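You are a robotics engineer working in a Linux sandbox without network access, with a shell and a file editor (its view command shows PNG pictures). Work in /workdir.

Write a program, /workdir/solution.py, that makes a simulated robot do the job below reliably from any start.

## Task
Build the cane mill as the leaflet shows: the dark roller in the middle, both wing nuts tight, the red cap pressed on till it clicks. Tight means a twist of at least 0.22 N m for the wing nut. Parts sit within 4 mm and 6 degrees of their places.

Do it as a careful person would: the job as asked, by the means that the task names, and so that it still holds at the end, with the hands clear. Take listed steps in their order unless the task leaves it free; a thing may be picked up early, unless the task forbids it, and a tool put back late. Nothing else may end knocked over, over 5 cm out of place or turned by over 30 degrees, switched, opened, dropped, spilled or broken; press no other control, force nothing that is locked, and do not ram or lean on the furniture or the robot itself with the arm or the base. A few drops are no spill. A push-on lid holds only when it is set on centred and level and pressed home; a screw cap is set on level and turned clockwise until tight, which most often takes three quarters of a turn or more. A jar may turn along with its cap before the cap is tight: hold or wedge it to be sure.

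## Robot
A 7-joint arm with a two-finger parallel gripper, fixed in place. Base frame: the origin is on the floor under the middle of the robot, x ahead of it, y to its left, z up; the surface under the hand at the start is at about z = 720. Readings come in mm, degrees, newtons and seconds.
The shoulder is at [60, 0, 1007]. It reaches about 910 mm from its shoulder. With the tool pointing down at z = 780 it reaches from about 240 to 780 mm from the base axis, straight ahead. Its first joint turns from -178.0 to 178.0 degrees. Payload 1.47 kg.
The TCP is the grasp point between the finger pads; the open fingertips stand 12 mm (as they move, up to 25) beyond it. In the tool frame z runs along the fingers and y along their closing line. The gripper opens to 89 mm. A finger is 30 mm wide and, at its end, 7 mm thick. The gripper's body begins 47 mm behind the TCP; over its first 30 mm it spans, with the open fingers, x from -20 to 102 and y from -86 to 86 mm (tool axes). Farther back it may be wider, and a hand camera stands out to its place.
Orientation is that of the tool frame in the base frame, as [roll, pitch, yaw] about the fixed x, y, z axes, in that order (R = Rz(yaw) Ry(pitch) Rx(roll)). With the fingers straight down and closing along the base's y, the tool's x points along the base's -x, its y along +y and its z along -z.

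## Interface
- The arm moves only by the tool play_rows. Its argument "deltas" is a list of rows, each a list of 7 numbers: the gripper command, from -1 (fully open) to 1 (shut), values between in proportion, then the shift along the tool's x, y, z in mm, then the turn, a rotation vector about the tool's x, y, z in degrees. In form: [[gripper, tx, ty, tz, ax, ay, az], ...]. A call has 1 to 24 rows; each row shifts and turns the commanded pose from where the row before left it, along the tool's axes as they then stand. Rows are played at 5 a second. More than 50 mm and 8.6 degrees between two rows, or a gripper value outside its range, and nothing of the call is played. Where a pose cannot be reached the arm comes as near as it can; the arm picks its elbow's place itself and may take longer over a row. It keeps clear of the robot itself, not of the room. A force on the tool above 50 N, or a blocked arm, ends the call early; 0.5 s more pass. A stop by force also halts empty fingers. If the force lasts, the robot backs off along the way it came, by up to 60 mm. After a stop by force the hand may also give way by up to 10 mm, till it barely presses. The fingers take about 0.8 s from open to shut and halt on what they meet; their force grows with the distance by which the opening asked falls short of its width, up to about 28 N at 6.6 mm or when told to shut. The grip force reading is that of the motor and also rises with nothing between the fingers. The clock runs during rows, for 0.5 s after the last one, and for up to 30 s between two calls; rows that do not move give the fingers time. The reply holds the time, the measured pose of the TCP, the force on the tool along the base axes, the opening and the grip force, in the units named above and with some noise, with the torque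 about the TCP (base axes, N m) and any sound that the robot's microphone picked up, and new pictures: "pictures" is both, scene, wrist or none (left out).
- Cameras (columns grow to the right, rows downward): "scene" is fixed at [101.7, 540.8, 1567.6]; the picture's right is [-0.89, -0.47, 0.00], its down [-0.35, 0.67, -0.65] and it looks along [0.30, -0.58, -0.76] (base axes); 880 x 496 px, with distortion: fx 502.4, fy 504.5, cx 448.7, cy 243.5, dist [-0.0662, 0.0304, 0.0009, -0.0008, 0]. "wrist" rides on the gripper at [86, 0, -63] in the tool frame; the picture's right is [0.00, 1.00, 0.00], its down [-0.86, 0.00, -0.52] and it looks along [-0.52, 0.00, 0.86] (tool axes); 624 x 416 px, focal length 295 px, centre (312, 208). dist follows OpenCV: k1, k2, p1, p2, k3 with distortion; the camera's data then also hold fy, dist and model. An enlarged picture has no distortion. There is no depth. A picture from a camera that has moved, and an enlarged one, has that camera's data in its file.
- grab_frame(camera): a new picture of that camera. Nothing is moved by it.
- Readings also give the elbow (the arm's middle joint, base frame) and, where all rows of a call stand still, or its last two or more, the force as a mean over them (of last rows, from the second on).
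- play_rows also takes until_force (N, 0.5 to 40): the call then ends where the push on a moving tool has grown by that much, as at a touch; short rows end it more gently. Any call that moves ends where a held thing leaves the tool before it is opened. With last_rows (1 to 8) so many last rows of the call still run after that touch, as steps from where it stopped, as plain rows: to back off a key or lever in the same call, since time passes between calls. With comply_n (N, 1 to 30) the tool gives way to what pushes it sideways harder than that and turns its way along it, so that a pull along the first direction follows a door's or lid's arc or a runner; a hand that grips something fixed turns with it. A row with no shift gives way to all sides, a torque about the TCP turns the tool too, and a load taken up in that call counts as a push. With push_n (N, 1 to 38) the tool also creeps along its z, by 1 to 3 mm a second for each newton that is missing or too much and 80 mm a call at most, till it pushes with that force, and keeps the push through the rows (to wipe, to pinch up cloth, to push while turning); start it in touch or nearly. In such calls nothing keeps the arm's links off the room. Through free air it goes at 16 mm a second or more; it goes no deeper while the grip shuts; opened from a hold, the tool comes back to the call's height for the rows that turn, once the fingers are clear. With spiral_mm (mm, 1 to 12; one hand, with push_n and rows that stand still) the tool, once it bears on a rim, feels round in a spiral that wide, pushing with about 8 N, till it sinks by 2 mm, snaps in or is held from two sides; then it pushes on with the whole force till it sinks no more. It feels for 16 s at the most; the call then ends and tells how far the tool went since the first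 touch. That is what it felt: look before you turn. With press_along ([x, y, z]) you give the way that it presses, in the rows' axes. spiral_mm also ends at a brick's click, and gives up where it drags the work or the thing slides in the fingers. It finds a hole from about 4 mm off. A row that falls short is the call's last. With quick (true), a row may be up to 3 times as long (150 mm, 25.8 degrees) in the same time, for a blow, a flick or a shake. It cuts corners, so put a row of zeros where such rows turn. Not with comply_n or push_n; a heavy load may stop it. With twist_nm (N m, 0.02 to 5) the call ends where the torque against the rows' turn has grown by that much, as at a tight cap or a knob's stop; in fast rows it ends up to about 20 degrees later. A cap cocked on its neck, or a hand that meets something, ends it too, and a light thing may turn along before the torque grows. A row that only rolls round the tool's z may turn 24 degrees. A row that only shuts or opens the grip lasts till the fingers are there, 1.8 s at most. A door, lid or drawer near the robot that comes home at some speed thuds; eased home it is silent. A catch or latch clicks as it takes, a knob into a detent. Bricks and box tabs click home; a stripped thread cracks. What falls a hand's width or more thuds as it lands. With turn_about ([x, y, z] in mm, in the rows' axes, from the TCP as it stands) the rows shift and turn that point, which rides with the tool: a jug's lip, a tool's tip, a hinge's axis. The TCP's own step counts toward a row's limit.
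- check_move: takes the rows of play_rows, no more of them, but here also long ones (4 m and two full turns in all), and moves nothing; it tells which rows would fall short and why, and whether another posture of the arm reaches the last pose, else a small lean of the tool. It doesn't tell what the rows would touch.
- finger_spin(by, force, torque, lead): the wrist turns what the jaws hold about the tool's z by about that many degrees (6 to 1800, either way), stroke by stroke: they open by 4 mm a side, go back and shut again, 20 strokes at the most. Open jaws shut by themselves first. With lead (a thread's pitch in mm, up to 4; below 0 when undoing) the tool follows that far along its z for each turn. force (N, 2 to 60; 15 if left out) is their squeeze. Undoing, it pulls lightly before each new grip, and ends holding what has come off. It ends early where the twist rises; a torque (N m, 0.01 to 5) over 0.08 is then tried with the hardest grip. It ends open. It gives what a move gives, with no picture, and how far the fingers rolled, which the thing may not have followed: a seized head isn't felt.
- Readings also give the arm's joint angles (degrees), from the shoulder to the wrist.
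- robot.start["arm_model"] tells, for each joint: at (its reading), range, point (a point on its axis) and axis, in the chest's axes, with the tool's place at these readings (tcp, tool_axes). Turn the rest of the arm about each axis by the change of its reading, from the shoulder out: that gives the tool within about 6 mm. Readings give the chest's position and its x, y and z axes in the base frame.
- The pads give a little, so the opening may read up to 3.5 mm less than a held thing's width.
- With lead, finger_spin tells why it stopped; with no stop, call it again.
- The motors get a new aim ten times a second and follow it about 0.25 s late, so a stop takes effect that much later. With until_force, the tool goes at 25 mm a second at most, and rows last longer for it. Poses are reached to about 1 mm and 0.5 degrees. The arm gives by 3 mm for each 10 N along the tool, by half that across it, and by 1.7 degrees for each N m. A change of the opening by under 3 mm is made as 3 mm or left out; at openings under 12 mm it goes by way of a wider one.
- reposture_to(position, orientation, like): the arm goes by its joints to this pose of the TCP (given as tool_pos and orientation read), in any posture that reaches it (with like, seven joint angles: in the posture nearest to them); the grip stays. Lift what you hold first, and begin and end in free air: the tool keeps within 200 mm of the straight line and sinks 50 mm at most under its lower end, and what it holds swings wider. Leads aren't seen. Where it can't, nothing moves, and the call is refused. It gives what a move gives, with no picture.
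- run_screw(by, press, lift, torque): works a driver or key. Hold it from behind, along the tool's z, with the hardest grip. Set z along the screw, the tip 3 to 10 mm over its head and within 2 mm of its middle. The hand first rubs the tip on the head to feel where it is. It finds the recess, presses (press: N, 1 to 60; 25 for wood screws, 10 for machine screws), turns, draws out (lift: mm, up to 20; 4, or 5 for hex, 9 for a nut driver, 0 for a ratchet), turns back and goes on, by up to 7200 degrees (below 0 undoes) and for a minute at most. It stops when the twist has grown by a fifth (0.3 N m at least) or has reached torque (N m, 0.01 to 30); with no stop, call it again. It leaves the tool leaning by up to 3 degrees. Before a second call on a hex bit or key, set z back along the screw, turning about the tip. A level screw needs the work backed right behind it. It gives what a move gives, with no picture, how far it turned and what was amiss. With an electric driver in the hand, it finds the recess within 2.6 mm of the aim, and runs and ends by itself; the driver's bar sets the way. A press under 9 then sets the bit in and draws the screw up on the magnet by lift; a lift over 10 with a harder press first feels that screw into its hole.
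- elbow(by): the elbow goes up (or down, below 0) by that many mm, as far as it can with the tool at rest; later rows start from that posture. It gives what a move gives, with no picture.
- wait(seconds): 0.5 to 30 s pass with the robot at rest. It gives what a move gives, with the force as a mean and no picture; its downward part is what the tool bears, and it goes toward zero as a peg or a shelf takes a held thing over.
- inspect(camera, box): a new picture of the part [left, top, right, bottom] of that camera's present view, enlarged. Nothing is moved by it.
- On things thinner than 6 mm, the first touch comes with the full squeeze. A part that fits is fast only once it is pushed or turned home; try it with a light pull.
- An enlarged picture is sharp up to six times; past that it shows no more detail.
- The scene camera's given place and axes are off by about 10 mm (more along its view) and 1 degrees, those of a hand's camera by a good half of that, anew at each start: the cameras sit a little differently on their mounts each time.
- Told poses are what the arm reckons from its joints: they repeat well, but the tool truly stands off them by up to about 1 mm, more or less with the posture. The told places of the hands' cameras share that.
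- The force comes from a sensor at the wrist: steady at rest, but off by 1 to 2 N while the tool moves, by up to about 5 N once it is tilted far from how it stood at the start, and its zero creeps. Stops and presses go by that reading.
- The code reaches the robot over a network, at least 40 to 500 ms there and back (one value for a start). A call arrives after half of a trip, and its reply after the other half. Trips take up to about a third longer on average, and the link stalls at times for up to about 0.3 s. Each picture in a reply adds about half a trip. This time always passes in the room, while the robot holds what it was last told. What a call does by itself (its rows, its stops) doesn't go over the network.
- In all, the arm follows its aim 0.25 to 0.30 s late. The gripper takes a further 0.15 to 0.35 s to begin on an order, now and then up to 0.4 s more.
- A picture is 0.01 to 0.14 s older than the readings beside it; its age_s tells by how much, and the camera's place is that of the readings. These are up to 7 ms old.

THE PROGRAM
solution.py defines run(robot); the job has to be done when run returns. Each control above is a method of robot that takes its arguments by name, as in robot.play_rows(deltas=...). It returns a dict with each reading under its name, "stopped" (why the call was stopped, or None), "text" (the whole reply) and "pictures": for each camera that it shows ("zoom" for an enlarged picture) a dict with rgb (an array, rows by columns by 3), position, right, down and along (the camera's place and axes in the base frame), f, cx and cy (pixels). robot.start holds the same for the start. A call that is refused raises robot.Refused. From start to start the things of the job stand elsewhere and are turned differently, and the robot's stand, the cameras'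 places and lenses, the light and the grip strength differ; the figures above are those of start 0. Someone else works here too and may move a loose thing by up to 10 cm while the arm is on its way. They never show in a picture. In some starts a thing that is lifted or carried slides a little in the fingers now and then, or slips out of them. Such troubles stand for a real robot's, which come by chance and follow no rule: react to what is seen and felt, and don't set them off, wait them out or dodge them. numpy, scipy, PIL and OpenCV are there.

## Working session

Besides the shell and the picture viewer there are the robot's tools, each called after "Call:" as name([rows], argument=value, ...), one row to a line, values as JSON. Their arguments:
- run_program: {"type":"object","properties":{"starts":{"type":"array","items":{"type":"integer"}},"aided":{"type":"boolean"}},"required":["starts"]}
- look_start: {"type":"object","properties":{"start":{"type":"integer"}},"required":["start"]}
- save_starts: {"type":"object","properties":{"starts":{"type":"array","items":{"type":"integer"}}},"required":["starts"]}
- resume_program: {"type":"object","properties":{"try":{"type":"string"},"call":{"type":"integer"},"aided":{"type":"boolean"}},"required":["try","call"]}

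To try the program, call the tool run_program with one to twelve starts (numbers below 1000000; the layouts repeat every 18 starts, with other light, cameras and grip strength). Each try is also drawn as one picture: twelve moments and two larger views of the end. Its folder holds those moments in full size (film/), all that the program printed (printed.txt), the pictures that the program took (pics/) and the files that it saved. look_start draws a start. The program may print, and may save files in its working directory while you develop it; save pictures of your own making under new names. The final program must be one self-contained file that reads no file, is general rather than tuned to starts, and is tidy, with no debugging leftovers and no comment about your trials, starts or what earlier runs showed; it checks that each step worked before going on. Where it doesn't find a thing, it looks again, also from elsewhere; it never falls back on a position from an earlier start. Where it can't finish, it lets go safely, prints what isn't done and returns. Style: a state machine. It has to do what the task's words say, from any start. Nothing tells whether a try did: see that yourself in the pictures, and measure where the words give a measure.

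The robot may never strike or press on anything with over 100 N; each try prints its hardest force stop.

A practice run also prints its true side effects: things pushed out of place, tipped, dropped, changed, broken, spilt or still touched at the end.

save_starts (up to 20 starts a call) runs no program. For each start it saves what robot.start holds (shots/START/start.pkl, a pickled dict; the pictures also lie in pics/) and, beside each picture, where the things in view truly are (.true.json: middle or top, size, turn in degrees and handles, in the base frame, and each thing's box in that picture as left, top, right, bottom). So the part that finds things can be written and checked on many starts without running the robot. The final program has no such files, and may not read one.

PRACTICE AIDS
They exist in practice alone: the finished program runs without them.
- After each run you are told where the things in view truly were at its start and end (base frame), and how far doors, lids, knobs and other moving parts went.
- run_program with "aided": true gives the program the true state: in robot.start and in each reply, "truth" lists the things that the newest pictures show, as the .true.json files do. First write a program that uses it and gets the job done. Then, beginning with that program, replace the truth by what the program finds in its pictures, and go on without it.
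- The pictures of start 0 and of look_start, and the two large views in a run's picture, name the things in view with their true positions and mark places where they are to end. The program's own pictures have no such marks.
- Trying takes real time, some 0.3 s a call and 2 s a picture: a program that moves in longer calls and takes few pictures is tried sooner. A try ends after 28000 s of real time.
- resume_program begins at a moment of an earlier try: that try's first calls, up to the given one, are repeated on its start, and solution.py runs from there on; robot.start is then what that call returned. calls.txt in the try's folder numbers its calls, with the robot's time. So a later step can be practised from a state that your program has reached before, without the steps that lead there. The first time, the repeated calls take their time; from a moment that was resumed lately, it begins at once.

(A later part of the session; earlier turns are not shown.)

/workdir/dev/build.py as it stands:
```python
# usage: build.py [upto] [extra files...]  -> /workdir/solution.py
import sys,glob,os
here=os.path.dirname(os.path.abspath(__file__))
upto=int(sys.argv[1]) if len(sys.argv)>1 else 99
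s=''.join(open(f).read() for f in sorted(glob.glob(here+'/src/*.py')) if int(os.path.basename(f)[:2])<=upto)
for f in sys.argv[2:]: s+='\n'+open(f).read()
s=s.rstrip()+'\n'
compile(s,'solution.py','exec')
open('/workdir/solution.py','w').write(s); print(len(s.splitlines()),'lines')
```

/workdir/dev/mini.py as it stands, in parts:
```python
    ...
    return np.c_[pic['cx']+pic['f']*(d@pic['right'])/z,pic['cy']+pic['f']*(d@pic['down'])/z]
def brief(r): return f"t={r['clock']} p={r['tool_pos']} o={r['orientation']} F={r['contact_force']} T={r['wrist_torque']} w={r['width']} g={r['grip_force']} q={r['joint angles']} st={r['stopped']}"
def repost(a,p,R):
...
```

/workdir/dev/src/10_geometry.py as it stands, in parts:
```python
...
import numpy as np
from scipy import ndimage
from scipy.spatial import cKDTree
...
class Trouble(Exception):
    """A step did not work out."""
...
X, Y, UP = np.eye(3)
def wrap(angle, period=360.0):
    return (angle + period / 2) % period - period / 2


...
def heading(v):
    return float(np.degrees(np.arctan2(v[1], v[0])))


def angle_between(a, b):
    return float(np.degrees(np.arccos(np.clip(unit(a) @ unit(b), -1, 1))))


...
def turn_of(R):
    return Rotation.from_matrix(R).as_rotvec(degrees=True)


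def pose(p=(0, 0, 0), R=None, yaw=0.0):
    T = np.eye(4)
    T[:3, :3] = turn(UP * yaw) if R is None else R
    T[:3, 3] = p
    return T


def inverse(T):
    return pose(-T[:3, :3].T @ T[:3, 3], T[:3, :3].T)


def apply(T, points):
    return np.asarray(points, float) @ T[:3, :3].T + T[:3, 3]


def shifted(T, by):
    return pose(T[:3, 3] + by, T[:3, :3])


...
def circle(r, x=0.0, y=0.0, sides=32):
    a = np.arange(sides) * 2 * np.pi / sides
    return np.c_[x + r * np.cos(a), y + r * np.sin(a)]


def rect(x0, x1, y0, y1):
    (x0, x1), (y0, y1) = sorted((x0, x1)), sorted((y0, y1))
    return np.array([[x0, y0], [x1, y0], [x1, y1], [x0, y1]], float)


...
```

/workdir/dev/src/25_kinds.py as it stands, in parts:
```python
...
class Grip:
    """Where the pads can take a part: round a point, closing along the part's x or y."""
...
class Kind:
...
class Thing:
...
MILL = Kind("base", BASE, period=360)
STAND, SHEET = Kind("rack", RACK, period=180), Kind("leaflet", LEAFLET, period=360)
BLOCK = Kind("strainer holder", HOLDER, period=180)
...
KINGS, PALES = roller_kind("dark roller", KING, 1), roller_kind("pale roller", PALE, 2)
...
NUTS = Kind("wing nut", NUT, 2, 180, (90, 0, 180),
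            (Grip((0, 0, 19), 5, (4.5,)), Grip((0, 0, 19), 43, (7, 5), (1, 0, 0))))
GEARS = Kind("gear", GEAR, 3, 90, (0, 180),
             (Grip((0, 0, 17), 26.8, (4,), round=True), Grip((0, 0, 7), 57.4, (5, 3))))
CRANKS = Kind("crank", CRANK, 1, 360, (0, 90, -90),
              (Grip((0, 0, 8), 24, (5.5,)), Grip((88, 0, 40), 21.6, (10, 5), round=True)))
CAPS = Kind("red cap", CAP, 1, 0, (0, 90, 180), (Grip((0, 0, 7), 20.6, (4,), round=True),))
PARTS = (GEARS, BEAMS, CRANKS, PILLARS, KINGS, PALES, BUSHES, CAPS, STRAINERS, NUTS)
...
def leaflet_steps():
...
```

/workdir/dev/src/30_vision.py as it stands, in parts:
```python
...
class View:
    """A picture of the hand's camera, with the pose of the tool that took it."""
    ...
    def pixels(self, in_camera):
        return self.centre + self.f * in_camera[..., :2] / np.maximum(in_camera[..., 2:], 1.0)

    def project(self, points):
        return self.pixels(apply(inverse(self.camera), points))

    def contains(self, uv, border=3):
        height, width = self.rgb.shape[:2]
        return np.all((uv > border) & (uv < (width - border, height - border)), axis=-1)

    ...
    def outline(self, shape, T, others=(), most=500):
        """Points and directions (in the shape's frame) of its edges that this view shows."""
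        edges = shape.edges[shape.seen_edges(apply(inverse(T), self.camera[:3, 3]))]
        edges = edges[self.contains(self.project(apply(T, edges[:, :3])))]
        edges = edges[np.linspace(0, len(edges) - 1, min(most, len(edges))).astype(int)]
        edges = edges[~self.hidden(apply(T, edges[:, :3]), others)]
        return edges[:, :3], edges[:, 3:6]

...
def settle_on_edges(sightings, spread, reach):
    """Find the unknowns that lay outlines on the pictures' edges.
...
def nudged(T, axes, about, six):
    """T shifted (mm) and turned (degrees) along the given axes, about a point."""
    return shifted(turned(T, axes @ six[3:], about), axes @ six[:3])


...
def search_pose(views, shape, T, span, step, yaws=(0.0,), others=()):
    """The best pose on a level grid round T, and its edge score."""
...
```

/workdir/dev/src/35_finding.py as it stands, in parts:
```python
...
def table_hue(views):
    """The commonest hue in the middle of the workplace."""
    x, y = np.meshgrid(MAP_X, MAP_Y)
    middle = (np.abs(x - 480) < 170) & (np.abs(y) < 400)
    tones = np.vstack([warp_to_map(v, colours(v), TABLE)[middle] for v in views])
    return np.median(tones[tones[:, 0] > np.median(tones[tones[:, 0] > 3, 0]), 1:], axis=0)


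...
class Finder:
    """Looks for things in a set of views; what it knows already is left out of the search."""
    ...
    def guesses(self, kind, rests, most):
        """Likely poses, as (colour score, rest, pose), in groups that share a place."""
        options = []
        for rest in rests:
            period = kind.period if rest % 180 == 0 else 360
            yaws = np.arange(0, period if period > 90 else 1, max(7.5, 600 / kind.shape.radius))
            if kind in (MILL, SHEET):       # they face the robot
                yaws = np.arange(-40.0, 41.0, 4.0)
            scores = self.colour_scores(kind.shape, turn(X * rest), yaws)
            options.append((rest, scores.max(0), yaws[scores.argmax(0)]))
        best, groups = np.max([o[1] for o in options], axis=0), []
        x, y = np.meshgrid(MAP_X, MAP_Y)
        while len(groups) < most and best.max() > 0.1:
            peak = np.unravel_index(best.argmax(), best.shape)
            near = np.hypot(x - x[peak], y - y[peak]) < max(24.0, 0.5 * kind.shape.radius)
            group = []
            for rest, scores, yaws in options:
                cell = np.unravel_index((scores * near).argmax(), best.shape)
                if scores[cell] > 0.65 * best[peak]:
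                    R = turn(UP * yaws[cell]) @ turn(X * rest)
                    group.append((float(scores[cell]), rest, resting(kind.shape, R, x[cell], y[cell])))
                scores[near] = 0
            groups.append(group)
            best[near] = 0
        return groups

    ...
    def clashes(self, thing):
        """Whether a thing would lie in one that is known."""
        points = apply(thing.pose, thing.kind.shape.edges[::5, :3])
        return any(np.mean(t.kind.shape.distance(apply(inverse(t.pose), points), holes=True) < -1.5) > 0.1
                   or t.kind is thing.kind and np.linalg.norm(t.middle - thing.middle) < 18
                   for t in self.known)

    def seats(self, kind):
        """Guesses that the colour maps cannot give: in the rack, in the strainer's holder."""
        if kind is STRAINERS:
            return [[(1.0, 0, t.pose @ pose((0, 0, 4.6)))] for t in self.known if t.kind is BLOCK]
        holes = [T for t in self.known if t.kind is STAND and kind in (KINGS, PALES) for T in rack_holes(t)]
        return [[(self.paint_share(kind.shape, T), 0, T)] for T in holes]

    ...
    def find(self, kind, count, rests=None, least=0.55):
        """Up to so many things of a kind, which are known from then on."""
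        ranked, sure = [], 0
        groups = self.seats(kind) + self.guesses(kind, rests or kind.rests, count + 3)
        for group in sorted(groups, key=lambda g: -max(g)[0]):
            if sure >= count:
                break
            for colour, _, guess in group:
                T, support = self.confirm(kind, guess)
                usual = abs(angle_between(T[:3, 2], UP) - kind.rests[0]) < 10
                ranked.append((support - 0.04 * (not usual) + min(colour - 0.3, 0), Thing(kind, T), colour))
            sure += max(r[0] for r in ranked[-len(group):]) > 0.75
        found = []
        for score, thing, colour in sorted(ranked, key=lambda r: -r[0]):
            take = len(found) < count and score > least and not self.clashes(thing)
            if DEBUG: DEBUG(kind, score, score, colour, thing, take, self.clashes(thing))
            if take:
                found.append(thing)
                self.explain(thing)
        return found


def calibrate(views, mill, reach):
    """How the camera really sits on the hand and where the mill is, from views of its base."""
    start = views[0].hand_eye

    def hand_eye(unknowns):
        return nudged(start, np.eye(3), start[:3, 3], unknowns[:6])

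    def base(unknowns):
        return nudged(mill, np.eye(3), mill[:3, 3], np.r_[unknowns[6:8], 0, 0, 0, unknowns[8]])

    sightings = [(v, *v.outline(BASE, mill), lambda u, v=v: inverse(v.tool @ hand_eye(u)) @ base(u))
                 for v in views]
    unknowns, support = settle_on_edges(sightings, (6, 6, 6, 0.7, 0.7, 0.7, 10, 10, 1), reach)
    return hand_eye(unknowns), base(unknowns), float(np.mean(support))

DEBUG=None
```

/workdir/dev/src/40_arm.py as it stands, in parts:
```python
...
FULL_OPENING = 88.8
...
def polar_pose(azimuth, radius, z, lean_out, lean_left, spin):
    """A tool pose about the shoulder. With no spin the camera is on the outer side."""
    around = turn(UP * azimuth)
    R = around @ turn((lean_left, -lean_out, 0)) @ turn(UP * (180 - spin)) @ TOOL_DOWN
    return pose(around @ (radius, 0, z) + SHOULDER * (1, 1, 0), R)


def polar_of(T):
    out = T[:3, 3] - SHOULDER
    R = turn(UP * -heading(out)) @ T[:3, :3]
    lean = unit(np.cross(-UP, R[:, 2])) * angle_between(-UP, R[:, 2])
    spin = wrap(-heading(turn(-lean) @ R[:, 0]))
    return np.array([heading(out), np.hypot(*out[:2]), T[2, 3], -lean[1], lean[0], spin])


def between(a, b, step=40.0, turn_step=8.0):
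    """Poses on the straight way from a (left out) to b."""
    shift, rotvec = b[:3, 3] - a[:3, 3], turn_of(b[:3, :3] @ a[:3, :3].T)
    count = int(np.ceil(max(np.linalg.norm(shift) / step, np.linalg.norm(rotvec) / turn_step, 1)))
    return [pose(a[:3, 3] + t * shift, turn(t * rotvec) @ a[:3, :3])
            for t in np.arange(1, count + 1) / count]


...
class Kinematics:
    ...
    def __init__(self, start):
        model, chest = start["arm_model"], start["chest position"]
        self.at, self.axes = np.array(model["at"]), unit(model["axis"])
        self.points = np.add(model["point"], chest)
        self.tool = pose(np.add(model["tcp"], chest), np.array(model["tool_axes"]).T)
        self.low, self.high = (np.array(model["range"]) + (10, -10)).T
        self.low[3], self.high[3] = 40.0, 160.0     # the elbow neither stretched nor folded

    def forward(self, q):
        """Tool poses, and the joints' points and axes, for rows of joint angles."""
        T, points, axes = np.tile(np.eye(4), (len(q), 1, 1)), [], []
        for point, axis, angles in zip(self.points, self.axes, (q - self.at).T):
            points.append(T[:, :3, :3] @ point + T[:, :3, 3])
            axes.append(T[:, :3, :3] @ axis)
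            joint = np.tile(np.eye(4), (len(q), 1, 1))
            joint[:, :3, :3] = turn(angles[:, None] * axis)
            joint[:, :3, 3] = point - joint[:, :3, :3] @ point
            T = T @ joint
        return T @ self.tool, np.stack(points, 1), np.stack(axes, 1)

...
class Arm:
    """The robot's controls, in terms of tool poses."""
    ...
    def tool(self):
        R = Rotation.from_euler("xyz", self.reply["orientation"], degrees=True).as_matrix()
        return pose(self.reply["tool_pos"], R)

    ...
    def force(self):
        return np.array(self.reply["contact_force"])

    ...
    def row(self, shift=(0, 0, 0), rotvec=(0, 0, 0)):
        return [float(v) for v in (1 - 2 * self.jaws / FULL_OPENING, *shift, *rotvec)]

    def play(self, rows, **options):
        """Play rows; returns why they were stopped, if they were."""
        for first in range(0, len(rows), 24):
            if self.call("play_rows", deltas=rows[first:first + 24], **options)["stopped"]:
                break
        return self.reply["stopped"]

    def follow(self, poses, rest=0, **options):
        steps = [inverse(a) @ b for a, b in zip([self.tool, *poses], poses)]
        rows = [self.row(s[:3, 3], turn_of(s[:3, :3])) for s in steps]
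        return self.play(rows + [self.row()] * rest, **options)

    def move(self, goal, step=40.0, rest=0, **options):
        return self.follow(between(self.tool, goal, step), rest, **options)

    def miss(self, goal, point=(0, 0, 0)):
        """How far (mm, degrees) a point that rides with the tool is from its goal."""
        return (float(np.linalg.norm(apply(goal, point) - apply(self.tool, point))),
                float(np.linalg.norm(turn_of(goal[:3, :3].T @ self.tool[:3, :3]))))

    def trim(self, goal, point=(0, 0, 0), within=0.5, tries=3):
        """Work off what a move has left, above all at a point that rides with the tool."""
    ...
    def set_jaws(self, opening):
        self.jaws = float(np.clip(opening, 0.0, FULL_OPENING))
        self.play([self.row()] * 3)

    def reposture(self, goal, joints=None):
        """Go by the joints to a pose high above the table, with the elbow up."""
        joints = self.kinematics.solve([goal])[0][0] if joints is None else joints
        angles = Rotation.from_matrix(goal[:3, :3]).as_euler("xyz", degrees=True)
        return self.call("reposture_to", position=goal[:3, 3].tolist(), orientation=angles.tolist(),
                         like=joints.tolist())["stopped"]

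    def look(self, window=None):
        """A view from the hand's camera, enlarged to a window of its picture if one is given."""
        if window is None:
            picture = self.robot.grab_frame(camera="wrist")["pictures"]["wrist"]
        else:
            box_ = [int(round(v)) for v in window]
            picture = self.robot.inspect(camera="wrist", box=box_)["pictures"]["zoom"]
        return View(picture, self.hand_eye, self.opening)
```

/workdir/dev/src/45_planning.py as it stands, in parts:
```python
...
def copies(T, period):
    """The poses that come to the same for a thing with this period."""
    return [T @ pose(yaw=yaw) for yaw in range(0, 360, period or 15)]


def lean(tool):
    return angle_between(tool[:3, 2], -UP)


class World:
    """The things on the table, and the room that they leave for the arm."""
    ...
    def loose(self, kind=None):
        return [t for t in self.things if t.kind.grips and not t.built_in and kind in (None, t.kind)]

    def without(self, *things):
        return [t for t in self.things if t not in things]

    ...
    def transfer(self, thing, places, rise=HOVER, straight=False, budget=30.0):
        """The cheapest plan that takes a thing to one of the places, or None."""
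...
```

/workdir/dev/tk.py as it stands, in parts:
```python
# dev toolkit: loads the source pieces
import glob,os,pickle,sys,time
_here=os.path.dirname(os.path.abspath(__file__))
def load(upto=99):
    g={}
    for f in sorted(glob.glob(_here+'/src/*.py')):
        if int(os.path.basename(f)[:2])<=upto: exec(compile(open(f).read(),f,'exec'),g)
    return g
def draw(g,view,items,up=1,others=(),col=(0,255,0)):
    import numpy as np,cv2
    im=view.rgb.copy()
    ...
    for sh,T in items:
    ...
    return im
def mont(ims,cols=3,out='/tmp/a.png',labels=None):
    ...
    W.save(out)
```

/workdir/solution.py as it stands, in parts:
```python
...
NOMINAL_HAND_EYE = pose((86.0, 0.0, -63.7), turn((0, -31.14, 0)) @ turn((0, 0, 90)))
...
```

```bash
cd /workdir/dev; python - <<'E'
p='src/25_kinds.py'; s=open(p).read()
s=s.replace('''GEARS = Kind("gear", GEAR, 3, 90, (0, 180),
             (Grip((0, 0, 17), 26.8, (4,), round=True), Grip((0, 0, 7), 57.4, (5, 3))))''','''GEARS = Kind("gear", GEAR, 3, 90, (0, 180),
             (Grip((0, 0, 18), 26.8, (5, 2), round=True), Grip((0, 0, 7), 57.4, (5, 2), round=True)))''')
s=s.replace("20.6, (4,), round=True","20.6, (4, 2), round=True")
open(p,'w').write(s)

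p='src/40_arm.py'; s=open(p).read()
s=s.replace("self.low[3], self.high[3] = 40.0, 160.0     # the elbow neither stretched nor folded","self.low[3], self.high[3] = 35.0, 172.0     # the elbow neither stretched nor folded")
s=s.replace('''        return View(picture, self.hand_eye, self.opening)
''','''        return View(picture, self.hand_eye, self.opening)

    def look_at(self, points, margin=12.0):
        """A view enlarged to some points, with a margin (mm) round them."""
        lens = self.robot.start["pictures"]["wrist"]
        size = np.array(lens["rgb"].shape[1::-1])
        seen = apply(inverse(self.tool @ self.hand_eye), points)
        scale = lens["f"] / np.maximum(seen[:, 2:], 30.0)
        uv = (lens["cx"], lens["cy"]) + seen[:, :2] * scale
        low, high = (uv - margin * scale).min(0).clip(0, size), (uv + margin * scale).max(0).clip(0, size)
        span = size * np.clip(((high - low) / size).max(), 1 / 5, 1)
        corner = np.clip((low + high - span) / 2, 0, size - span)
        return self.look([*corner, *(corner + span)])
''')
open(p,'w').write(s)

p='src/35_finding.py'; s=open(p).read()
s=s.replace('''        groups = self.seats(kind) + self.guesses(kind, rests or kind.rests, count + 3)
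''','''        seats = self.seats(kind)
        groups = seats + self.guesses(kind, rests or kind.rests, count + 3)
''')
s=s.replace('''                ranked.append((support - 0.04 * (not usual) + min(colour - 0.3, 0), Thing(kind, T), colour))
''','''                support += 0.15 * any(group is seat for seat in seats) - 0.04 * (not usual)
                ranked.append((support + min(colour - 0.3, 0), Thing(kind, T), colour))
''')
s=s.replace('''            if kind in (MILL, SHEET):       # they face the robot
''','''            if kind is MILL:        # its spout faces the robot
''')
s=s.replace('''def calibrate(views''','''def find_leaflet(views, mill):
    """The leaflet leans on its stand somewhere behind the mill."""
    T, _ = search_pose(views, LEAFLET, mill.pose @ pose((170, 0, 0)), 140, 8, (-12, -8, -4, 0, 4, 8, 12))
    T, _ = search_pose(views, LEAFLET, T, 16, 3, (-3, -2, -1, 0, 1, 2, 3))
    return Thing(SHEET, fit_pose(views, LEAFLET, T, (4, 4, 0, 0, 0, 2), reach=4)[0])


def calibrate(views''')
s=s.replace("            if DEBUG: DEBUG(kind, score, score, colour, thing, take, self.clashes(thing))\n","")
s=s.replace("\nDEBUG=None\n","\n")
open(p,'w').write(s)
E
tail -5 src/35_finding.py
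cat > src/50_job.py <<'E'
# --------------------------------------------------------------------------------------
# The job
# --------------------------------------------------------------------------------------

NUT_TORQUE = 0.33
TILES = ((0, 0, 324, 216), (300, 0, 624, 216), (0, 150, 324, 366), (300, 150, 624, 366))
NEAR_TILES = ((0, 50, 324, 266), (300, 50, 624, 266))


class State(enum.Enum):
    SURVEY = enum.auto()
    PLAN = enum.auto()
    LOCATE = enum.auto()
    PICK = enum.auto()
    SET_DOWN = enum.auto()
    SEAT = enum.auto()
    TIGHTEN = enum.auto()
    PRESS = enum.auto()
    CHECK = enum.auto()
    RECOVER = enum.auto()
    DONE = enum.auto()


class Job:
    """Builds the mill. Each state is a method that returns the next state."""

    def __init__(self, robot):
        self.arm = Arm(robot)
        self.world = World(self.arm.kinematics)
        self.steps, self.built = leaflet_steps(), []
        self.hue = self.mill = None
        self.plan, self.building = None, False
        self.grasp = None       # the held part's pose in the tool's frame
        self.surveys = 0

    def run(self, state=State.SURVEY):
        while state is not State.DONE:
            state = getattr(self, state.name.lower())()

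    @property
    def step(self):
        return self.steps[len(self.built)]

    @property
    def held(self):
        """The held part's pose."""
        return self.arm.tool @ self.grasp

    def bodies(self, *left_out):
        return [t.body for t in self.world.without(*left_out)]

    # ---- moving about

    def go(self, goal, **options):
        stopped = self.arm.move(goal, **options)
        if stopped or self.arm.miss(goal)[0] > 6:
            raise Trouble(f"a move did not arrive ({stopped})")

    def way_up(self, tool, rise, near=None):
        thing = self.plan.thing if self.grasp is not None else None
        load = thing and (thing.kind.shape, self.grasp)
        way = self.world.way_up(tool, rise, self.world.without(thing), load, near)
        if not way:
            raise Trouble("there is no free way for the arm")
        return way

    def rise(self, by=HOVER):
        way = self.way_up(self.arm.tool, by, np.array(self.arm.reply["joint angles"]))
        stopped = self.arm.follow(between(self.arm.tool, way.corner) + between(way.corner, way.top))
        if stopped:
            raise Trouble(f"the way up was stopped ({stopped})")

    def come_over(self, tool, height, rise):
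        """From over everything to some height over a pose."""
        way = self.way_up(tool, rise)
        stopped = self.arm.reposture(way.top, way.joints) or self.arm.follow(
            between(way.top, way.corner) + between(way.corner, shifted(tool, UP * height)), rest=2)
        if stopped or self.arm.miss(shifted(tool, UP * height))[0] > 6:
            raise Trouble(f"the way down did not arrive ({stopped})")

    # ---- looking

    def sweep(self):
        """Views of the whole table, from other places each time."""
        arm, views, aside = self.arm, [], wrap(9 * self.surveys, 28)
        stations = [((azimuth + aside, 500, 1150, 33), (None, *TILES)) for azimuth in (-56, -28, 0, 28, 56)]
        stations += [((azimuth + aside, 380, 1100, 8), NEAR_TILES) for azimuth in (48, 16, -16, -48)]
        arm.jaws = FULL_OPENING
        self.go(shifted(arm.tool, UP * max(0, 1100 - arm.tool[2, 3])))
        for station, windows in stations:
            arm.reposture(polar_pose(*station, 0, 0))
            views += [arm.look(window) for window in windows]
        self.surveys += 1
        return views

    def find_mill(self, views):
        """Find the base, and from close views of it, how the camera sits on the hand."""
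        arm, self.hue = self.arm, table_hue(views)
        found = Finder(views, self.hue).find(MILL, 1, least=0.2)
        if not found:
            raise Trouble("the mill's base was not found")
        mill, close = found[0], []
        azimuth, radius = polar_of(mill.pose)[:2]
        for spin, lean_out, lean_left in ((-125, 0, 0), (-45, 15, -12), (45, 15, 12), (125, 0, 0)):
            arm.reposture(polar_pose(azimuth, radius - 20, TABLE + 250, lean_out, lean_left, spin))
            close += [arm.look_at(apply(mill.pose, BASE.corners)),
                      arm.look_at(apply(mill.pose, [(SLOT_X, 0, 40), (0, 70, 44), (0, -70, 44)]))]
        for some, reach in ((close[::2], 12), (close, 4), (close, 1)):
            arm.hand_eye, mill.pose, support = calibrate(some, mill.pose, reach)
            for view in views + close:
                view.hand_eye = arm.hand_eye
        if support < 0.4:
            raise Trouble("the mill's base was not seen clearly")
        self.mill = mill
        self.world.things = [mill, find_leaflet([v for v in views if v.f < 1.2 * views[0].f], mill)]

    def survey(self):
        views, world = self.sweep(), self.world
        if self.mill is None:
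            self.find_mill(views)
        known = [t for t in world.things if t.built_in or t.kind in (MILL, SHEET)]
        finder = Finder(views, self.hue, known, world.table)
        kinds = (STAND, BLOCK, *PARTS)
        for usual in (True, False):
            for kind in kinds:
                missing = kind.count - sum(t.kind is kind for t in finder.known)
                if missing and (usual or len(kind.rests) > 1):
                    finder.find(kind, missing, kind.rests[:1] if usual and kind not in (KINGS, PALES) else None)
        world.things, world.table = finder.known, finder.table
        return State.PLAN

    def refit(self, thing, span=6.0):
        """Look closely at a thing and correct its pose. Returns how much of its outline is there."""
        shape, others = thing.kind.shape, self.bodies(thing)
        views = [self.arm.look_at(apply(thing.pose, shape.corners))]
        turns = (0,) if thing.kind.period == 0 and thing.tilt < 5 else (-8, -4, 0, 4, 8)
        T, _ = search_pose(views, shape, thing.pose, span, 1.0, turns, others)
        T, support = fit_pose(views, shape, T, (2, 2, 0.2, 0.2, 0.2, 4), others, reach=1.5)
        if support > 0.45:
            thing.pose = T
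        return support

    def refit_grasp(self, view):
        """Measure how the part lies between the fingers."""
        thing, grip = self.plan.thing, self.plan.hold.grip
        tool = view.tool
        T, support = fit_pose([view], thing.kind.shape, tool @ self.grasp,
                              (2, 0.4, 0.5, 0.5, 3, 3 if grip.round else 1), self.bodies(thing), 2.0,
                              tool[:3, :3], apply(tool @ self.grasp, grip.at))
        self.grasp = inverse(tool) @ T
        return support

    # ---- states

    def plan_(self):
        if len(self.built) == len(self.steps):
            return State.DONE
        step, world = self.step, self.world
        parts = world.loose(step.kind)
        if not parts:
            raise Trouble(f"no {step.kind.name} was found")
        places = copies(self.mill.pose @ step.place, 0 if step.kind is NUTS else step.kind.period)
        best = None
        for part in parts:
            best = world.transfer(part, places, step.entries[0] + 15, True, best.cost if best else 12) or best
        self.building = best is not None
        for way, part in itertools.product((world.stand_up, world.lay_over), parts):
            best = best or way(part)
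        if not best:
            raise Trouble(f"the {step.kind.name} cannot be taken")
        self.plan = best
        return State.LOCATE

    def locate(self):
        plan, thing = self.plan, self.plan.thing
        self.arm.jaws = FULL_OPENING
        self.come_over(plan.pick, HOVER, HOVER)
        before = thing.pose
        if self.refit(thing) < 0.45:
            raise Trouble(f"the {thing.kind.name} is not where it was")
        if thing.kind.period == 0 and thing.tilt < 5:
            plan.pick = shifted(plan.pick, thing.pose[:3, 3] - before[:3, 3])
        else:
            plan.pick = thing.pose @ inverse(before) @ plan.pick
        return State.PICK

    def pick(self):
        arm, plan, grip = self.arm, self.plan, self.plan.hold.grip
        arm.set_jaws(plan.opening)
        over = shifted(plan.pick, UP * 25)
        self.go(over, rest=1)
        arm.trim(over, within=0.8)
        if arm.move(plan.pick, step=8, rest=1, until_force=8) and arm.miss(plan.pick)[0] > 2.5:
            raise Trouble(f"the fingers met something on their way to the {plan.thing.kind.name}")
        arm.trim(plan.pick, within=0.8, tries=2)
        at = apply(inverse(arm.tool) @ plan.pick @ plan.hold_inverse, grip.at) * (1, 0, 1)
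        arm.set_jaws(0)
        if not -5 < arm.opening - grip.width < 2:
            raise Trouble(f"the {plan.thing.kind.name} is not between the fingers")
        R = plan.hold.tool[:3, :3].T
        self.grasp = pose(at - R @ grip.at, R)
        self.go(shifted(arm.tool, UP * 30), step=10)
        self.rise(60)
        return State.SEAT if self.building else State.SET_DOWN

    def height(self, goal):
        return self.held[2, 3] - goal[2, 3]

    def lower(self, goal, entries, force=7.0):
        """Move the held part down to a pose, slowly where it may meet something, till it does."""
        start, top = self.held, self.height(goal)
        levels = [top]
        while levels[-1] > -1.5:
            near = any(-2.5 < levels[-1] - entry < 6 for entry in (*entries, 0))
            levels.append(max(levels[-1] - (2 if near else 5), -1.5))
        path = [shifted(goal, UP * z) @ inverse(self.grasp) for z in levels[1:]]
        return self.arm.follow(path, rest=2, until_force=force)

    def insert(self, goal, entries):
        """Bring the held part home, feeling for the opening where it catches."""
        arm = self.arm
        for _ in range(len(entries) + 2):
            self.lower(goal, entries)
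            if self.height(goal) < 1.2:
                return
            arm.play([arm.row()] * 5, push_n=12, spiral_mm=3)
            goal = shifted(goal, (self.held[:3, 3] - goal[:3, 3]) * (1, 1, 0))
        raise Trouble(f"the {self.plan.thing.kind.name} did not go in")

    def let_go(self):
        plan = self.plan
        plan.thing.pose, self.grasp = self.held, None
        self.arm.set_jaws(plan.hold.grip.width + 7)

    def hover_with_part(self, entries):
        """Bring the held part just over its place, and see how it is held. Returns the view."""
        plan, arm = self.plan, self.arm
        self.come_over(plan.drop, entries[0] + 12, entries[0] + 15)
        shape = plan.thing.kind.shape
        view = arm.look_at(apply(self.held, shape.corners), 10)
        if self.refit_grasp(view) < 0.35:
            raise Trouble(f"the {plan.thing.kind.name} is not in the hand")
        return view

    def set_down(self):
        plan = self.plan
        goal = plan.drop @ plan.hold_inverse
        entries = (22,) if goal[2, 3] > TABLE + 4 and goal[2, 2] > 0.9 else (0,)
        self.hover_with_part(entries)
        self.arm.trim(shifted(goal, UP * (entries[0] + 6)) @ inverse(self.grasp), self.grasp[:3, 3])
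        self.insert(goal, entries)
        self.let_go()
        self.go(shifted(self.arm.tool, UP * 30), step=10)
        self.rise(60)
        return State.PLAN

    def seat(self):
        plan, step, arm = self.plan, self.step, self.arm
        place = inverse(self.mill.pose) @ plan.drop @ plan.hold_inverse
        self.hover_with_part(step.entries)
        goal = self.mill.pose @ place
        arm.trim(shifted(goal, UP * (step.entries[0] + 6)) @ inverse(self.grasp), self.grasp[:3, 3], 0.3)
        self.insert(goal, step.entries)
        self.let_go()
        plan.thing.pose, plan.thing.built_in = goal, True
        return State.CHECK

    def check(self):
        thing = self.plan.thing
        self.go(shifted(self.arm.tool, UP * (self.step.entries[0] + 15)), step=20)
        self.refit(thing)
        self.built.append(thing)
        self.rise(10)
        return State.PLAN


def run(robot):
    Job(robot).run()
E
sed -i 's/def plan_(self)/def choose(self)/; s/State.PLAN/State.CHOOSE/; s/    PLAN = enum/    CHOOSE = enum/; s/plan.hold_inverse/inverse(plan.hold.tool)/' src/50_job.py
sed -i '1i import enum' src/10_geometry.py
cat > exp/harness.py <<'E'
# ---- dev harness
import pickle,time,base64,traceback
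np.set_printoptions(precision=1,suppress=True,linewidth=200)
KINDS={k.name:k for k in (MILL,STAND,SHEET,BLOCK,*PARTS)}
class H: n=0; job=None; f=None; t0=0; quiet=0; views=[]
def log(*a):
    H.f.write(' '.join(f'{x:.2f}' if isinstance(x,float) else str(x) for x in a)+'\n'); H.f.flush()
class Spy:
    def __init__(s,r): s._r=r; s.start=r.start; s.Refused=r.Refused
    def __getattr__(s,name):
        f=getattr(s._r,name)
        def g(**k):
            H.n+=1
            try: r=f(**k)
            except s.Refused as e: log(H.n,name,'REFUSED',e); raise
            if name in('inspect','grab_frame'): return r
            if name=='check_move': return r
            o={a:b for a,b in k.items() if a not in('deltas','position','orientation','like')}
            extra=''
            if 'deltas' in k:
                d=np.array(k['deltas']); extra=f'{len(d)}r g{d[-1,0]:.2f} {d[:,1:4].sum(0)} {d[:,4:].sum(0)}'
            j=H.job; rel=''
            if j is not None and j.mill is not None and j.grasp is not None:
                R=Rotation.from_euler("xyz", r["orientation"], degrees=True).as_matrix()
                P=inverse(j.mill.pose)@pose(r['tool_pos'],R)@j.grasp; rel=f'part {P[:3,3]} yaw {heading(P[:3,0]):.1f} tilt {angle_between(P[:3,2],UP):.1f}'
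            else: rel=f"at {np.array(r['tool_pos'])}"
            T=[l for l in r['text'].split('\n') if l and not any(l.startswith(x) for x in('clock','tool_pos','orientation','contact_force','wrist_torque','width','grip_force','joint angles','elbow','chest','truth'))]
            log(f'  {H.n} t{r["clock"]:.0f}',name.replace('play_rows','rows'),extra,o or '','->',rel,'F',np.array(r['contact_force']),'Mz %.2f'%r['wrist_torque'][2],'w',r['width'],' | '.join(T)[:330])
            return r
        return g
def overlay(view,items,name):
    im=view.rgb.copy()
    for sh,T,col,others in items:
        p,d=view.outline(sh,T,others,most=3000)
        for u in view.project(apply(T,p)): cv2.circle(im,(int(round(u[0]*16)),int(round(u[1]*16))),9,col,-1,cv2.LINE_AA,4)
    cv2.imwrite(f'ov_{H.n:04d}_{name}.jpg',im[...,::-1],[cv2.IMWRITE_JPEG_QUALITY,92])
_fit=fit_pose
def fit_pose(views,shape,T,spread,others=(),*a,**k):
    P,s=_fit(views,shape,T,spread,others,*a,**k)
    if not H.quiet:
        name=next((k.name for k in KINDS.values() if k.shape is shape),'x').replace(' ','_')
        R=views[0].tool[:3,:3]
        log(f'  {H.n} fit {name} sup {s:.2f} d(tool) {R.T@(apply(P,shape.middle)-apply(T,shape.middle))} rot {R.T@turn_of(P[:3,:3]@T[:3,:3].T)}')
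        overlay(views[-1],[(shape,P,(0,255,0),others)],name)
    return P,s
def quiet(f):
    def g(*a,**k):
        H.quiet+=1
        try: return f(*a,**k)
        finally: H.quiet-=1
    return g
Finder.find=quiet(Finder.find); find_leaflet=quiet(find_leaflet)
_sweep=Job.sweep
def sweep(s):
    v=_sweep(s)
    pickle.dump([dict(rgb=cv2.imencode('.png',x.rgb)[1],f=x.f,centre=x.centre,tool=x.tool,opening=x.opening) for x in v],open(f'sweep{s.surveys}.pkl','wb'))
    return v
Job.sweep=sweep
def snapshot(j):
    w=j.world
    return dict(things=[(t.kind.name,t.pose,t.built_in) for t in w.things],built=[w.things.index(t) for t in j.built],table=w.table,hue=j.hue,he=j.arm.hand_eye,n=H.n,surveys=j.surveys,jaws=j.arm.jaws,
                start={k:(v if k!='pictures' else {'wrist':{**v['wrist'],'rgb':np.zeros((416,624,0),np.uint8)}}) for k,v in j.arm.robot.start.items() if k in('arm_model','chest position','pictures')})
def restore(j,d):
    w=j.world; w.things=[Thing(KINDS[n],T,b) for n,T,b in d['things']]; j.built=[w.things[i] for i in d['built']]
    w.table=d['table']; j.hue=d['hue']; j.arm.hand_eye=d['he']; H.n=d['n']; j.surveys=d['surveys']; j.mill=w.all(MILL)[0]; j.arm.jaws=d['jaws']
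def traced(name):
    f=getattr(Job,name)
    def g(s):
        if name=='choose':
            pickle.dump(snapshot(s),open(f'snap_{H.n}.pkl','wb'))
            if len(s.built)>=STOP_AT: return State.DONE
        log(f'{H.n} [{time.time()-H.t0:.0f}s] {name.upper()}',s.steps[min(len(s.built),len(s.steps)-1)].name)
        try: r=f(s)
        except Trouble as e: log(f'{H.n} TROUBLE in {name}:',e); raise
        if name=='survey':
            log('  he',s.arm.hand_eye[:3,3]-NOMINAL_HAND_EYE[:3,3],'mill',s.mill.pose[:3,3],heading(s.mill.pose[:3,0]))
            log('  found',{k.name:len(s.world.all(k)) for k in KINDS.values() if len(s.world.all(k))!=k.count} or 'all')
        if name=='choose' and r is State.LOCATE:
            p=s.plan; h=p.hold
            log(f'  plan {p.thing.kind.name} {p.thing.middle}@{p.thing.tilt:.0f} build={s.building} g{p.thing.kind.grips.index(h.grip)} hc{h.cost:.1f} c{p.cost:.1f} lean {lean(p.pick):.0f}/{lean(p.drop):.0f} spin {polar_of(p.pick)[5]:.0f}/{polar_of(p.drop)[5]:.0f} to {p.drop[:3,3]}')
        return r
    setattr(Job,name,g)
for st in State:
    if hasattr(Job,st.name.lower()): traced(st.name.lower())
def run(robot):
    H.f=open('log.txt','w'); H.t0=time.time(); cv2.setNumThreads(1)
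    spy=Spy(robot); d=pickle.loads(base64.b64decode(RESUME)) if RESUME else None
    if d: spy.start={**robot.start,**d['start']}
    j=H.job=Job(spy)
    if d: restore(j,d)
    try:
        if 'EXPERIMENT' in globals(): EXPERIMENT(j)
        else: j.run(State.CHOOSE if d else State.SURVEY)
    except Exception as e:
        log(traceback.format_exc()); print('ENDED',repr(e))
    print(f'built {len(j.built)} calls {H.n} real {time.time()-H.t0:.0f}s')
E
cat > dbuild.py <<'E'
# usage: dbuild.py stop_at [snapshot|-] [extra files]
import sys,subprocess,base64,os
os.chdir('/workdir/dev')
snap=sys.argv[2] if len(sys.argv)>2 and sys.argv[2]!='-' else None
open('/tmp/cfg.py','w').write(f"STOP_AT={sys.argv[1]}\nRESUME={base64.b64encode(open(snap,'rb').read()) if snap else None!r}\n")
subprocess.run(['python','build.py','99','/tmp/cfg.py','exp/harness.py',*sys.argv[3:]])
E
python dbuild.py 5
```

```text
                 for v in views]
    unknowns, support = settle_on_edges(sightings, (6, 6, 6, 0.7, 0.7, 0.7, 10, 10, 1), reach)
    return hand_eye(unknowns), base(unknowns), float(np.mean(support))


1655 lines
```

Call:
run_program(starts=[0])

```text
start 0: the program ran to its end; ended at 53 s after 55 calls; force stops 0; side effects: none; picture: runs/011_start0/film.png
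truly, at the start (base frame, mm): pale roller middle [516.0, 271.0, 786.0], turned 123.0 degrees; brass bush middle [480.0, 371.0, 731.0], turned 58.0 degrees; brass bush middle [491.0, 115.0, 731.0], turned 29.0 degrees; brass bush middle [407.0, 152.0, 731.0], turned 77.0 degrees; black pillar middle [373.0, -313.0, 757.0], turned 19.0 degrees; brass bush middle [347.0, 184.0, 731.0], turned -88.0 degrees; brass bush middle [466.0, 187.0, 731.0], turned 78.0 degrees; brass bush middle [411.0, 220.0, 731.0], turned -63.0 degrees; dark king roller middle [695.0, 15.0, 798.0], turned -158.0 degrees; red head beam middle [459.0, -288.0, 726.0], turned -99.0 degrees; yellow gear middle [683.0, -197.0, 731.0], turned 127.0 degrees; yellow gear middle [366.0, -419.0, 731.0], turned -114.0 degrees; black pillar middle [552.0, -520.0, 757.0], turned -103.0 degrees; yellow gear middle [467.0, -525.0, 731.0], turned 37.0 degrees; mill crank middle [344.0, -206.0, 751.0], turned 36.0 degrees; juice strainer middle [440.0, 26.0, 744.0], turned -116.0 degrees
truly, at the end (base frame, mm): pale roller middle [516.0, 271.0, 786.0], turned 123.0 degrees; brass bush middle [480.0, 371.0, 731.0], turned 58.0 degrees; brass bush middle [491.0, 115.0, 731.0], turned 29.0 degrees; brass bush middle [407.0, 152.0, 731.0], turned 77.0 degrees; black pillar middle [373.0, -313.0, 757.0], turned 19.0 degrees; brass bush middle [347.0, 184.0, 731.0], turned -88.0 degrees; brass bush middle [466.0, 187.0, 731.0], turned 78.0 degrees; brass bush middle [411.0, 220.0, 731.0], turned -63.0 degrees; dark king roller middle [695.0, 15.0, 798.0], turned -158.0 degrees; red head beam middle [459.0, -288.0, 726.0], turned -99.0 degrees; yellow gear middle [683.0, -197.0, 731.0], turned 127.0 degrees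; yellow gear middle [366.0, -419.0, 731.0], turned -114.0 degrees; black pillar middle [552.0, -520.0, 757.0], turned -103.0 degrees; yellow gear middle [467.0, -525.0, 731.0], turned 37.0 degrees; mill crank middle [344.0, -206.0, 751.0], turned 36.0 degrees; juice strainer middle [440.0, 26.0, 744.0], turned -116.0 degrees
ENDED Trouble('no strainer was found')
built 0 calls 55 real 163s
```

```bash
cd /workdir/runs/011_start0; ls | head -20; cut -c1-260 log.txt | tail -22
```

```text
calls.txt
film
film.png
log.txt
pics
printed.txt
snap_55.pkl
solution.py
sweep1.pkl
  41 t28 reposture_to   -> at [ 313.1 -282.7 1099.9] F [-0.1  0.3  0. ] Mz -0.01 w 88.80 
  44 t44 reposture_to   -> at [555.6 -77.3 969.9] F [ 0.1  0.1 -0.2] Mz 0.00 w 88.80 
  47 t47 reposture_to   -> at [555.3 -77.2 969.4] F [-0.2  0.2  0.1] Mz 0.00 w 88.80 
  50 t49 reposture_to   -> at [555.5 -77.9 970. ] F [-0.4 -0.3  0.7] Mz -0.01 w 88.80 
  53 t53 reposture_to   -> at [555.  -77.4 970. ] F [0.  0.4 0.1] Mz 0.00 w 88.80 
  he [4.8 2.4 2.9] mill [578.6 -81.6 720. ] -0.58
  found {'strainer holder': 0, 'bush': 4, 'strainer': 0}
55 [163s] CHOOSE strainer
55 TROUBLE in choose: no strainer was found
Traceback (most recent call last):
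  File "solution.py", line 1652, in run
    else: j.run(State.CHOOSE if d else State.SURVEY)
          ~~~~~^^^^^^^^^^^^^^^^^^^^^^^^^^^^^^^^^^^^^
  File "solution.py", line 1315, in run
    state = getattr(self, state.name.lower())()
  File "solution.py", line 1632, in g
    try: r=f(s)
           ~^^^
  File "solution.py", line 1438, in choose
    raise Trouble(f"no {step.kind.name} was found")
<run_path>.Trouble: no strainer was found
```

```bash
cd /workdir/dev; ls ../runs/011_start0/pics | tail -6; cat ../runs/011_start0/pics/$(ls ../runs/011_start0/pics | grep json | tail -1); cat >> tk.py <<'E'
def pics(g,run,he=None,opening=88.8):
    import json,numpy as np
    from PIL import Image
    out={}
    for f in sorted(glob.glob(f'/workdir/runs/{run}/pics/*.png')):
        if 'scene' in f: continue
        j=json.load(open(f[:-4]+'.json')); j['rgb']=np.array(Image.open(f).convert('RGB'))
        out[os.path.basename(f)[:-4]]=g['View'](j,g['NOMINAL_HAND_EYE'] if he is None else he,opening)
    return out
E
cat > /tmp/d.py <<'E'
import sys; sys.path.insert(0,'/workdir/dev')
import tk,pickle; G=tk.load(45); globals().update(G)
np.set_printoptions(precision=2,suppress=True,linewidth=150)
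d=pickle.load(open('/workdir/runs/011_start0/snap_55.pkl','rb'))
V=tk.pics(G,'011_start0',d['he']); print(list(V)[-9:])
he0=pickle.load(open('he0.pkl','rb')); print(type(he0),he0)
C=list(V.values())[-8:]
tk.mont([tk.draw(G,v,[(BASE,d['things'][0][1])]) for v in (C[0],C[2],C[4],C[7])],2)
E
python /tmp/d.py
```

```text
058_zoom.json
058_zoom.png
060_zoom.json
060_zoom.png
061_zoom.json
061_zoom.png
{"position": [495.0, -138.6, 1033.4], "right": [-0.7192, 0.6948, 0.0004], "down": [0.5939, 0.6145, 0.5192], "along": [0.3605, 0.3737, -0.8547], "f": 959.7, "cx": 390.0, "cy": 419.2, "age_s": 0.046}['047_zoom', '050_zoom', '051_zoom', '053_zoom', '054_zoom', '057_zoom', '058_zoom', '060_zoom', '061_zoom']
<class 'numpy.ndarray'> [[ -0.01  -0.85  -0.52  94.06]
 [  1.    -0.    -0.01   1.57]
 [  0.01  -0.52   0.85 -60.31]
 [  0.     0.     0.     1.  ]]
```

View /tmp/a.png

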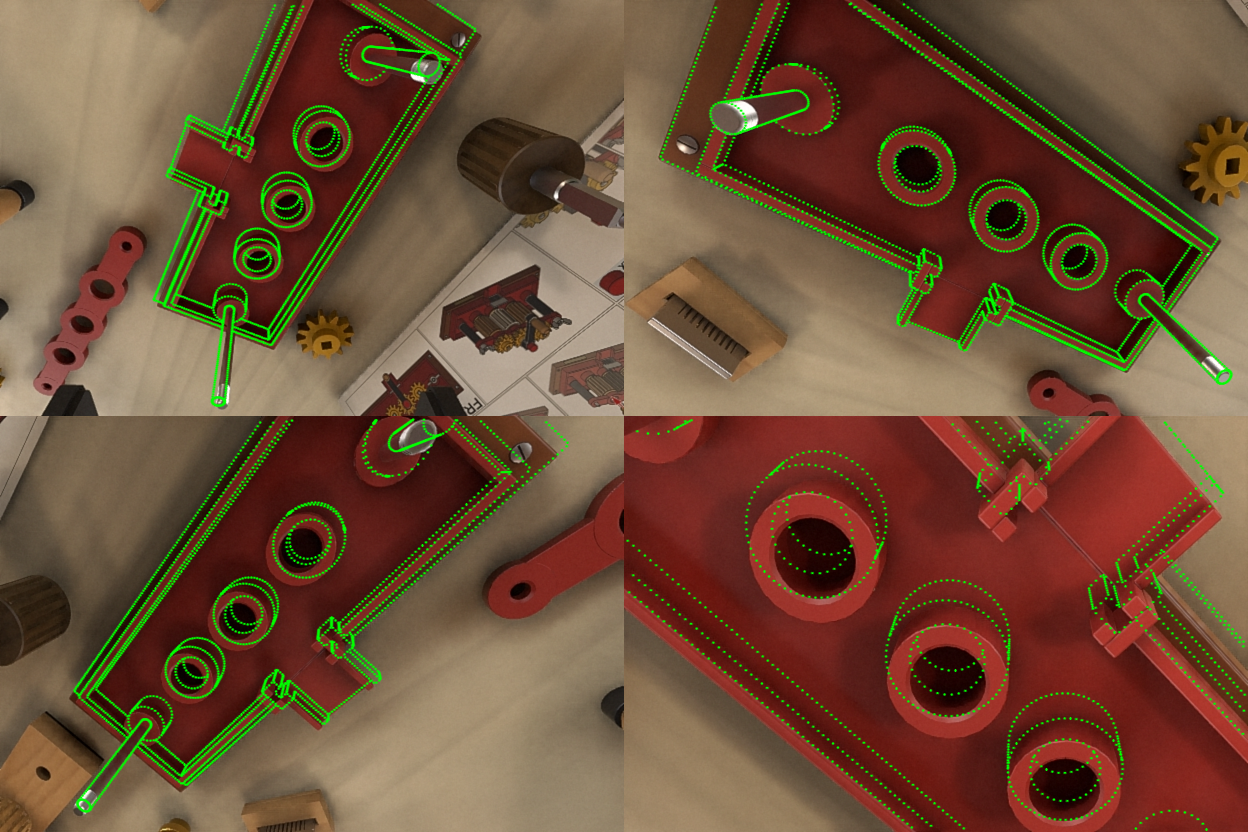

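```bash
cd /workdir/dev; python - <<'E'
p='src/35_finding.py'; s=open(p).read()
i=s.index('def calibrate(views')
s=s[:i]+'''def calibrate(views, mill):
    """How the camera really sits on the hand and where the mill is, from close views of its base.

    Returns the camera's pose on the hand, the mill's pose and the least support of a view.
    """
    spread = np.array([6, 6, 6, 0.7, 0.7, 0.7, 10, 10, 1])

    def poses(unknowns):
        return (nudged(hand_eye, np.eye(3), hand_eye[:3, 3], unknowns[:6]),
                nudged(mill, np.eye(3), mill[:3, 3], np.r_[unknowns[6:8], 0, 0, 0, unknowns[8]]))

    def in_camera(unknowns, view):
        camera, base = poses(unknowns)
        return inverse(view.tool @ camera) @ base

    def misfit(unknowns):
        errors = [(v.pixels(apply(in_camera(unknowns, v), marks)) - uv).ravel() / v.scale(mill[:3, 3])
                  for v, uv in zip(views, seen)]
        return np.concatenate([*errors, unknowns / spread])

    hand_eye, marks, seen = views[0].hand_eye, np.c_[rect(-30, 30, -70, 70), np.full(4, 40)], []
    for view in views:      # each view for itself first: the told camera may be far off
        T, _ = search_pose([view], BASE, mill, 26, 2, (-3, -1.5, 0, 1.5, 3))
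        T, _ = fit_pose([view], BASE, T, (3, 3, 5, 0.5, 0.5, 1), reach=3)
        seen.append(view.project(apply(T, marks)))
    hand_eye, mill = poses(least_squares(misfit, np.zeros(len(spread)), loss="cauchy").x)
    for reach in (2.0, 0.8):
        for view in views:
            view.hand_eye = hand_eye
        sightings = [(v, *v.outline(BASE, mill), functools.partial(in_camera, view=v)) for v in views]
        unknowns, support = settle_on_edges(sightings, spread, reach)
        hand_eye, mill = poses(unknowns)
    return hand_eye, mill, min(support)


'''
open(p,'w').write(s)
p='src/50_job.py'; s=open(p).read()
a=s.index("        for some, reach in ((close[::2]"); b=s.index("        if support < 0.4:")
s=s[:a]+'''        arm.hand_eye, mill.pose, support = calibrate(close, mill.pose)
        for view in views:
            view.hand_eye = arm.hand_eye
'''+s[b:]
s=s.replace("        if support < 0.4:\n            raise Trouble(\"the mill's base was not seen","        if support < 0.3:\n            raise Trouble(\"the mill's base was not seen")
open(p,'w').write(s)
E
sed -i 's/^from scipy import ndimage/from scipy import ndimage\nfrom scipy.optimize import least_squares/' src/10_geometry.py
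sed -i 's/^Finder.find=quiet(Finder.find);/Finder.find=quiet(Finder.find); calibrate=quiet(calibrate);/' exp/harness.py
cat > /tmp/d.py <<'E'
import sys; sys.path.insert(0,'/workdir/dev')
import tk,pickle,time; G=tk.load(45); globals().update(G)
np.set_printoptions(precision=2,suppress=True,linewidth=150)
d=pickle.load(open('/workdir/runs/011_start0/snap_55.pkl','rb'))
V=tk.pics(G,'011_start0')
C=list(V.values())[-8:]
for off in ((0,0),(8,-6),(-10,5)):
  for v in C: v.hand_eye=NOMINAL_HAND_EYE
  t=time.time(); he,m,s=calibrate(C,shifted(d['things'][0][1],(*off,0))); print(he[:3,3]-NOMINAL_HAND_EYE[:3,3],turn_of(he[:3,:3]@NOMINAL_HAND_EYE[:3,:3].T),m[:3,3],heading(m[:3,0]),s,time.time()-t)
for v in C:
    v.hand_eye=he
    T,s=fit_pose([v],BASE,m,(1,1,0,0,0,.3)); print((T[:2,3]-m[:2,3]),round(heading(T[:3,0]),2),round(s,2),end=' | ')
tk.mont([tk.draw(G,v,[(BASE,m)]) for v in (C[1],C[7])],2)
E
python /tmp/d.py
```

```text
[7.62 2.63 2.39] [ 0.64 -0.16  0.37] [581.27 -79.47 720.  ] -0.055088619222506095 0.7384217381477356 4.9776999950408936
[7.62 2.63 2.39] [ 0.64 -0.16  0.37] [581.27 -79.47 720.  ] -0.05497577463526395 0.7399092316627502 4.315795660018921
[7.65 2.69 2.4 ] [ 0.65 -0.17  0.38] [581.27 -79.46 720.  ] -0.050881051937731264 0.7494187951087952 4.2733659744262695
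[ 0.03 -0.37] 0.0 0.91 | [-0.1 -0.5] -0.01 0.82 | [-0.12  0.07] -0.04 0.89 | [0.13 0.01] 0.05 0.81 | [0.05 0.02] -0.09 0.88 | [ 0.13 -0.03] -0.16 0.86 | [-0.08  0.04] 0.04 0.8 | [-0.14  0.22] -0.05 0.73 | 
```

View /tmp/a.png

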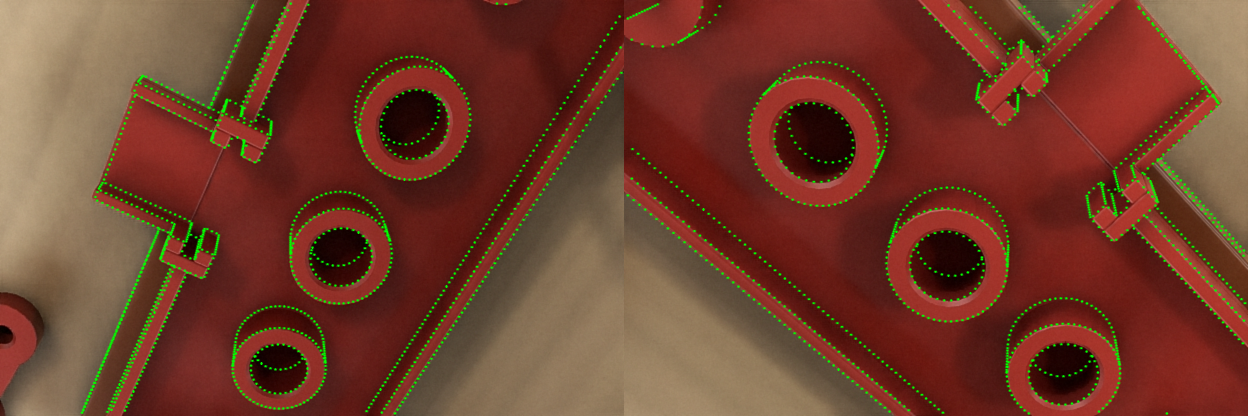

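```bash
cd /workdir/dev; cat > /tmp/d.py <<'E'
import sys; sys.path.insert(0,'/workdir/dev')
import tk,pickle,time; G=tk.load(45); globals().update(G)
np.set_printoptions(precision=2,suppress=True,linewidth=150)
d=pickle.load(open('/workdir/runs/011_start0/snap_55.pkl','rb'))
V=list(tk.pics(G,'011_start0').values())
C=V[-8:]; m=d['things'][0][1]
far=[v for v in V[:-8] if v.f>400 and v.contains(v.project(apply(m,BASE.corners))).mean()>.8]; print(len(far))
def rep(he,m,s): print(he[:3,3]-NOMINAL_HAND_EYE[:3,3],turn_of(he[:3,:3]@NOMINAL_HAND_EYE[:3,:3].T),m[:3,3],heading(m[:3,0]),s)
he0=pickle.load(open('he0.pkl','rb')); rep(he0,m,0)
rep(*calibrate(C+far,m))
W=pickle.load(open('views0.pkl','rb')); W=[View(w['pic'],NOMINAL_HAND_EYE,88.8) for w in W]
W=[v for v in W if v.contains(v.project(apply(m,[(0,0,44),(0,51,44),(0,-51,44)]))).all()]
print([(round(v.tool[2,3]),round(v.f)) for v in W])
for v in C+far: v.hand_eye=NOMINAL_HAND_EYE
rep(*calibrate(C+far+W,m))
E
python /tmp/d.py
```

```text
3
[8.06 1.57 3.39] [ 0.39 -0.34  0.3 ] [578.64 -81.6  720.  ] -0.5839566970204096 0
[8.47 3.11 2.67] [ 0.75 -0.34  0.34] [581.3  -79.49 720.  ] 0.027362831785213496 0.7075196504592896
[(1010, 706), (1010, 295), (949, 571), (950, 295), (915, 763), (915, 295), (914, 718), (914, 295)]
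[8.28 2.84 2.84] [ 0.69 -0.3   0.34] [581.24 -79.51 720.  ] 0.06869606916427785 0.6925308704376221
```

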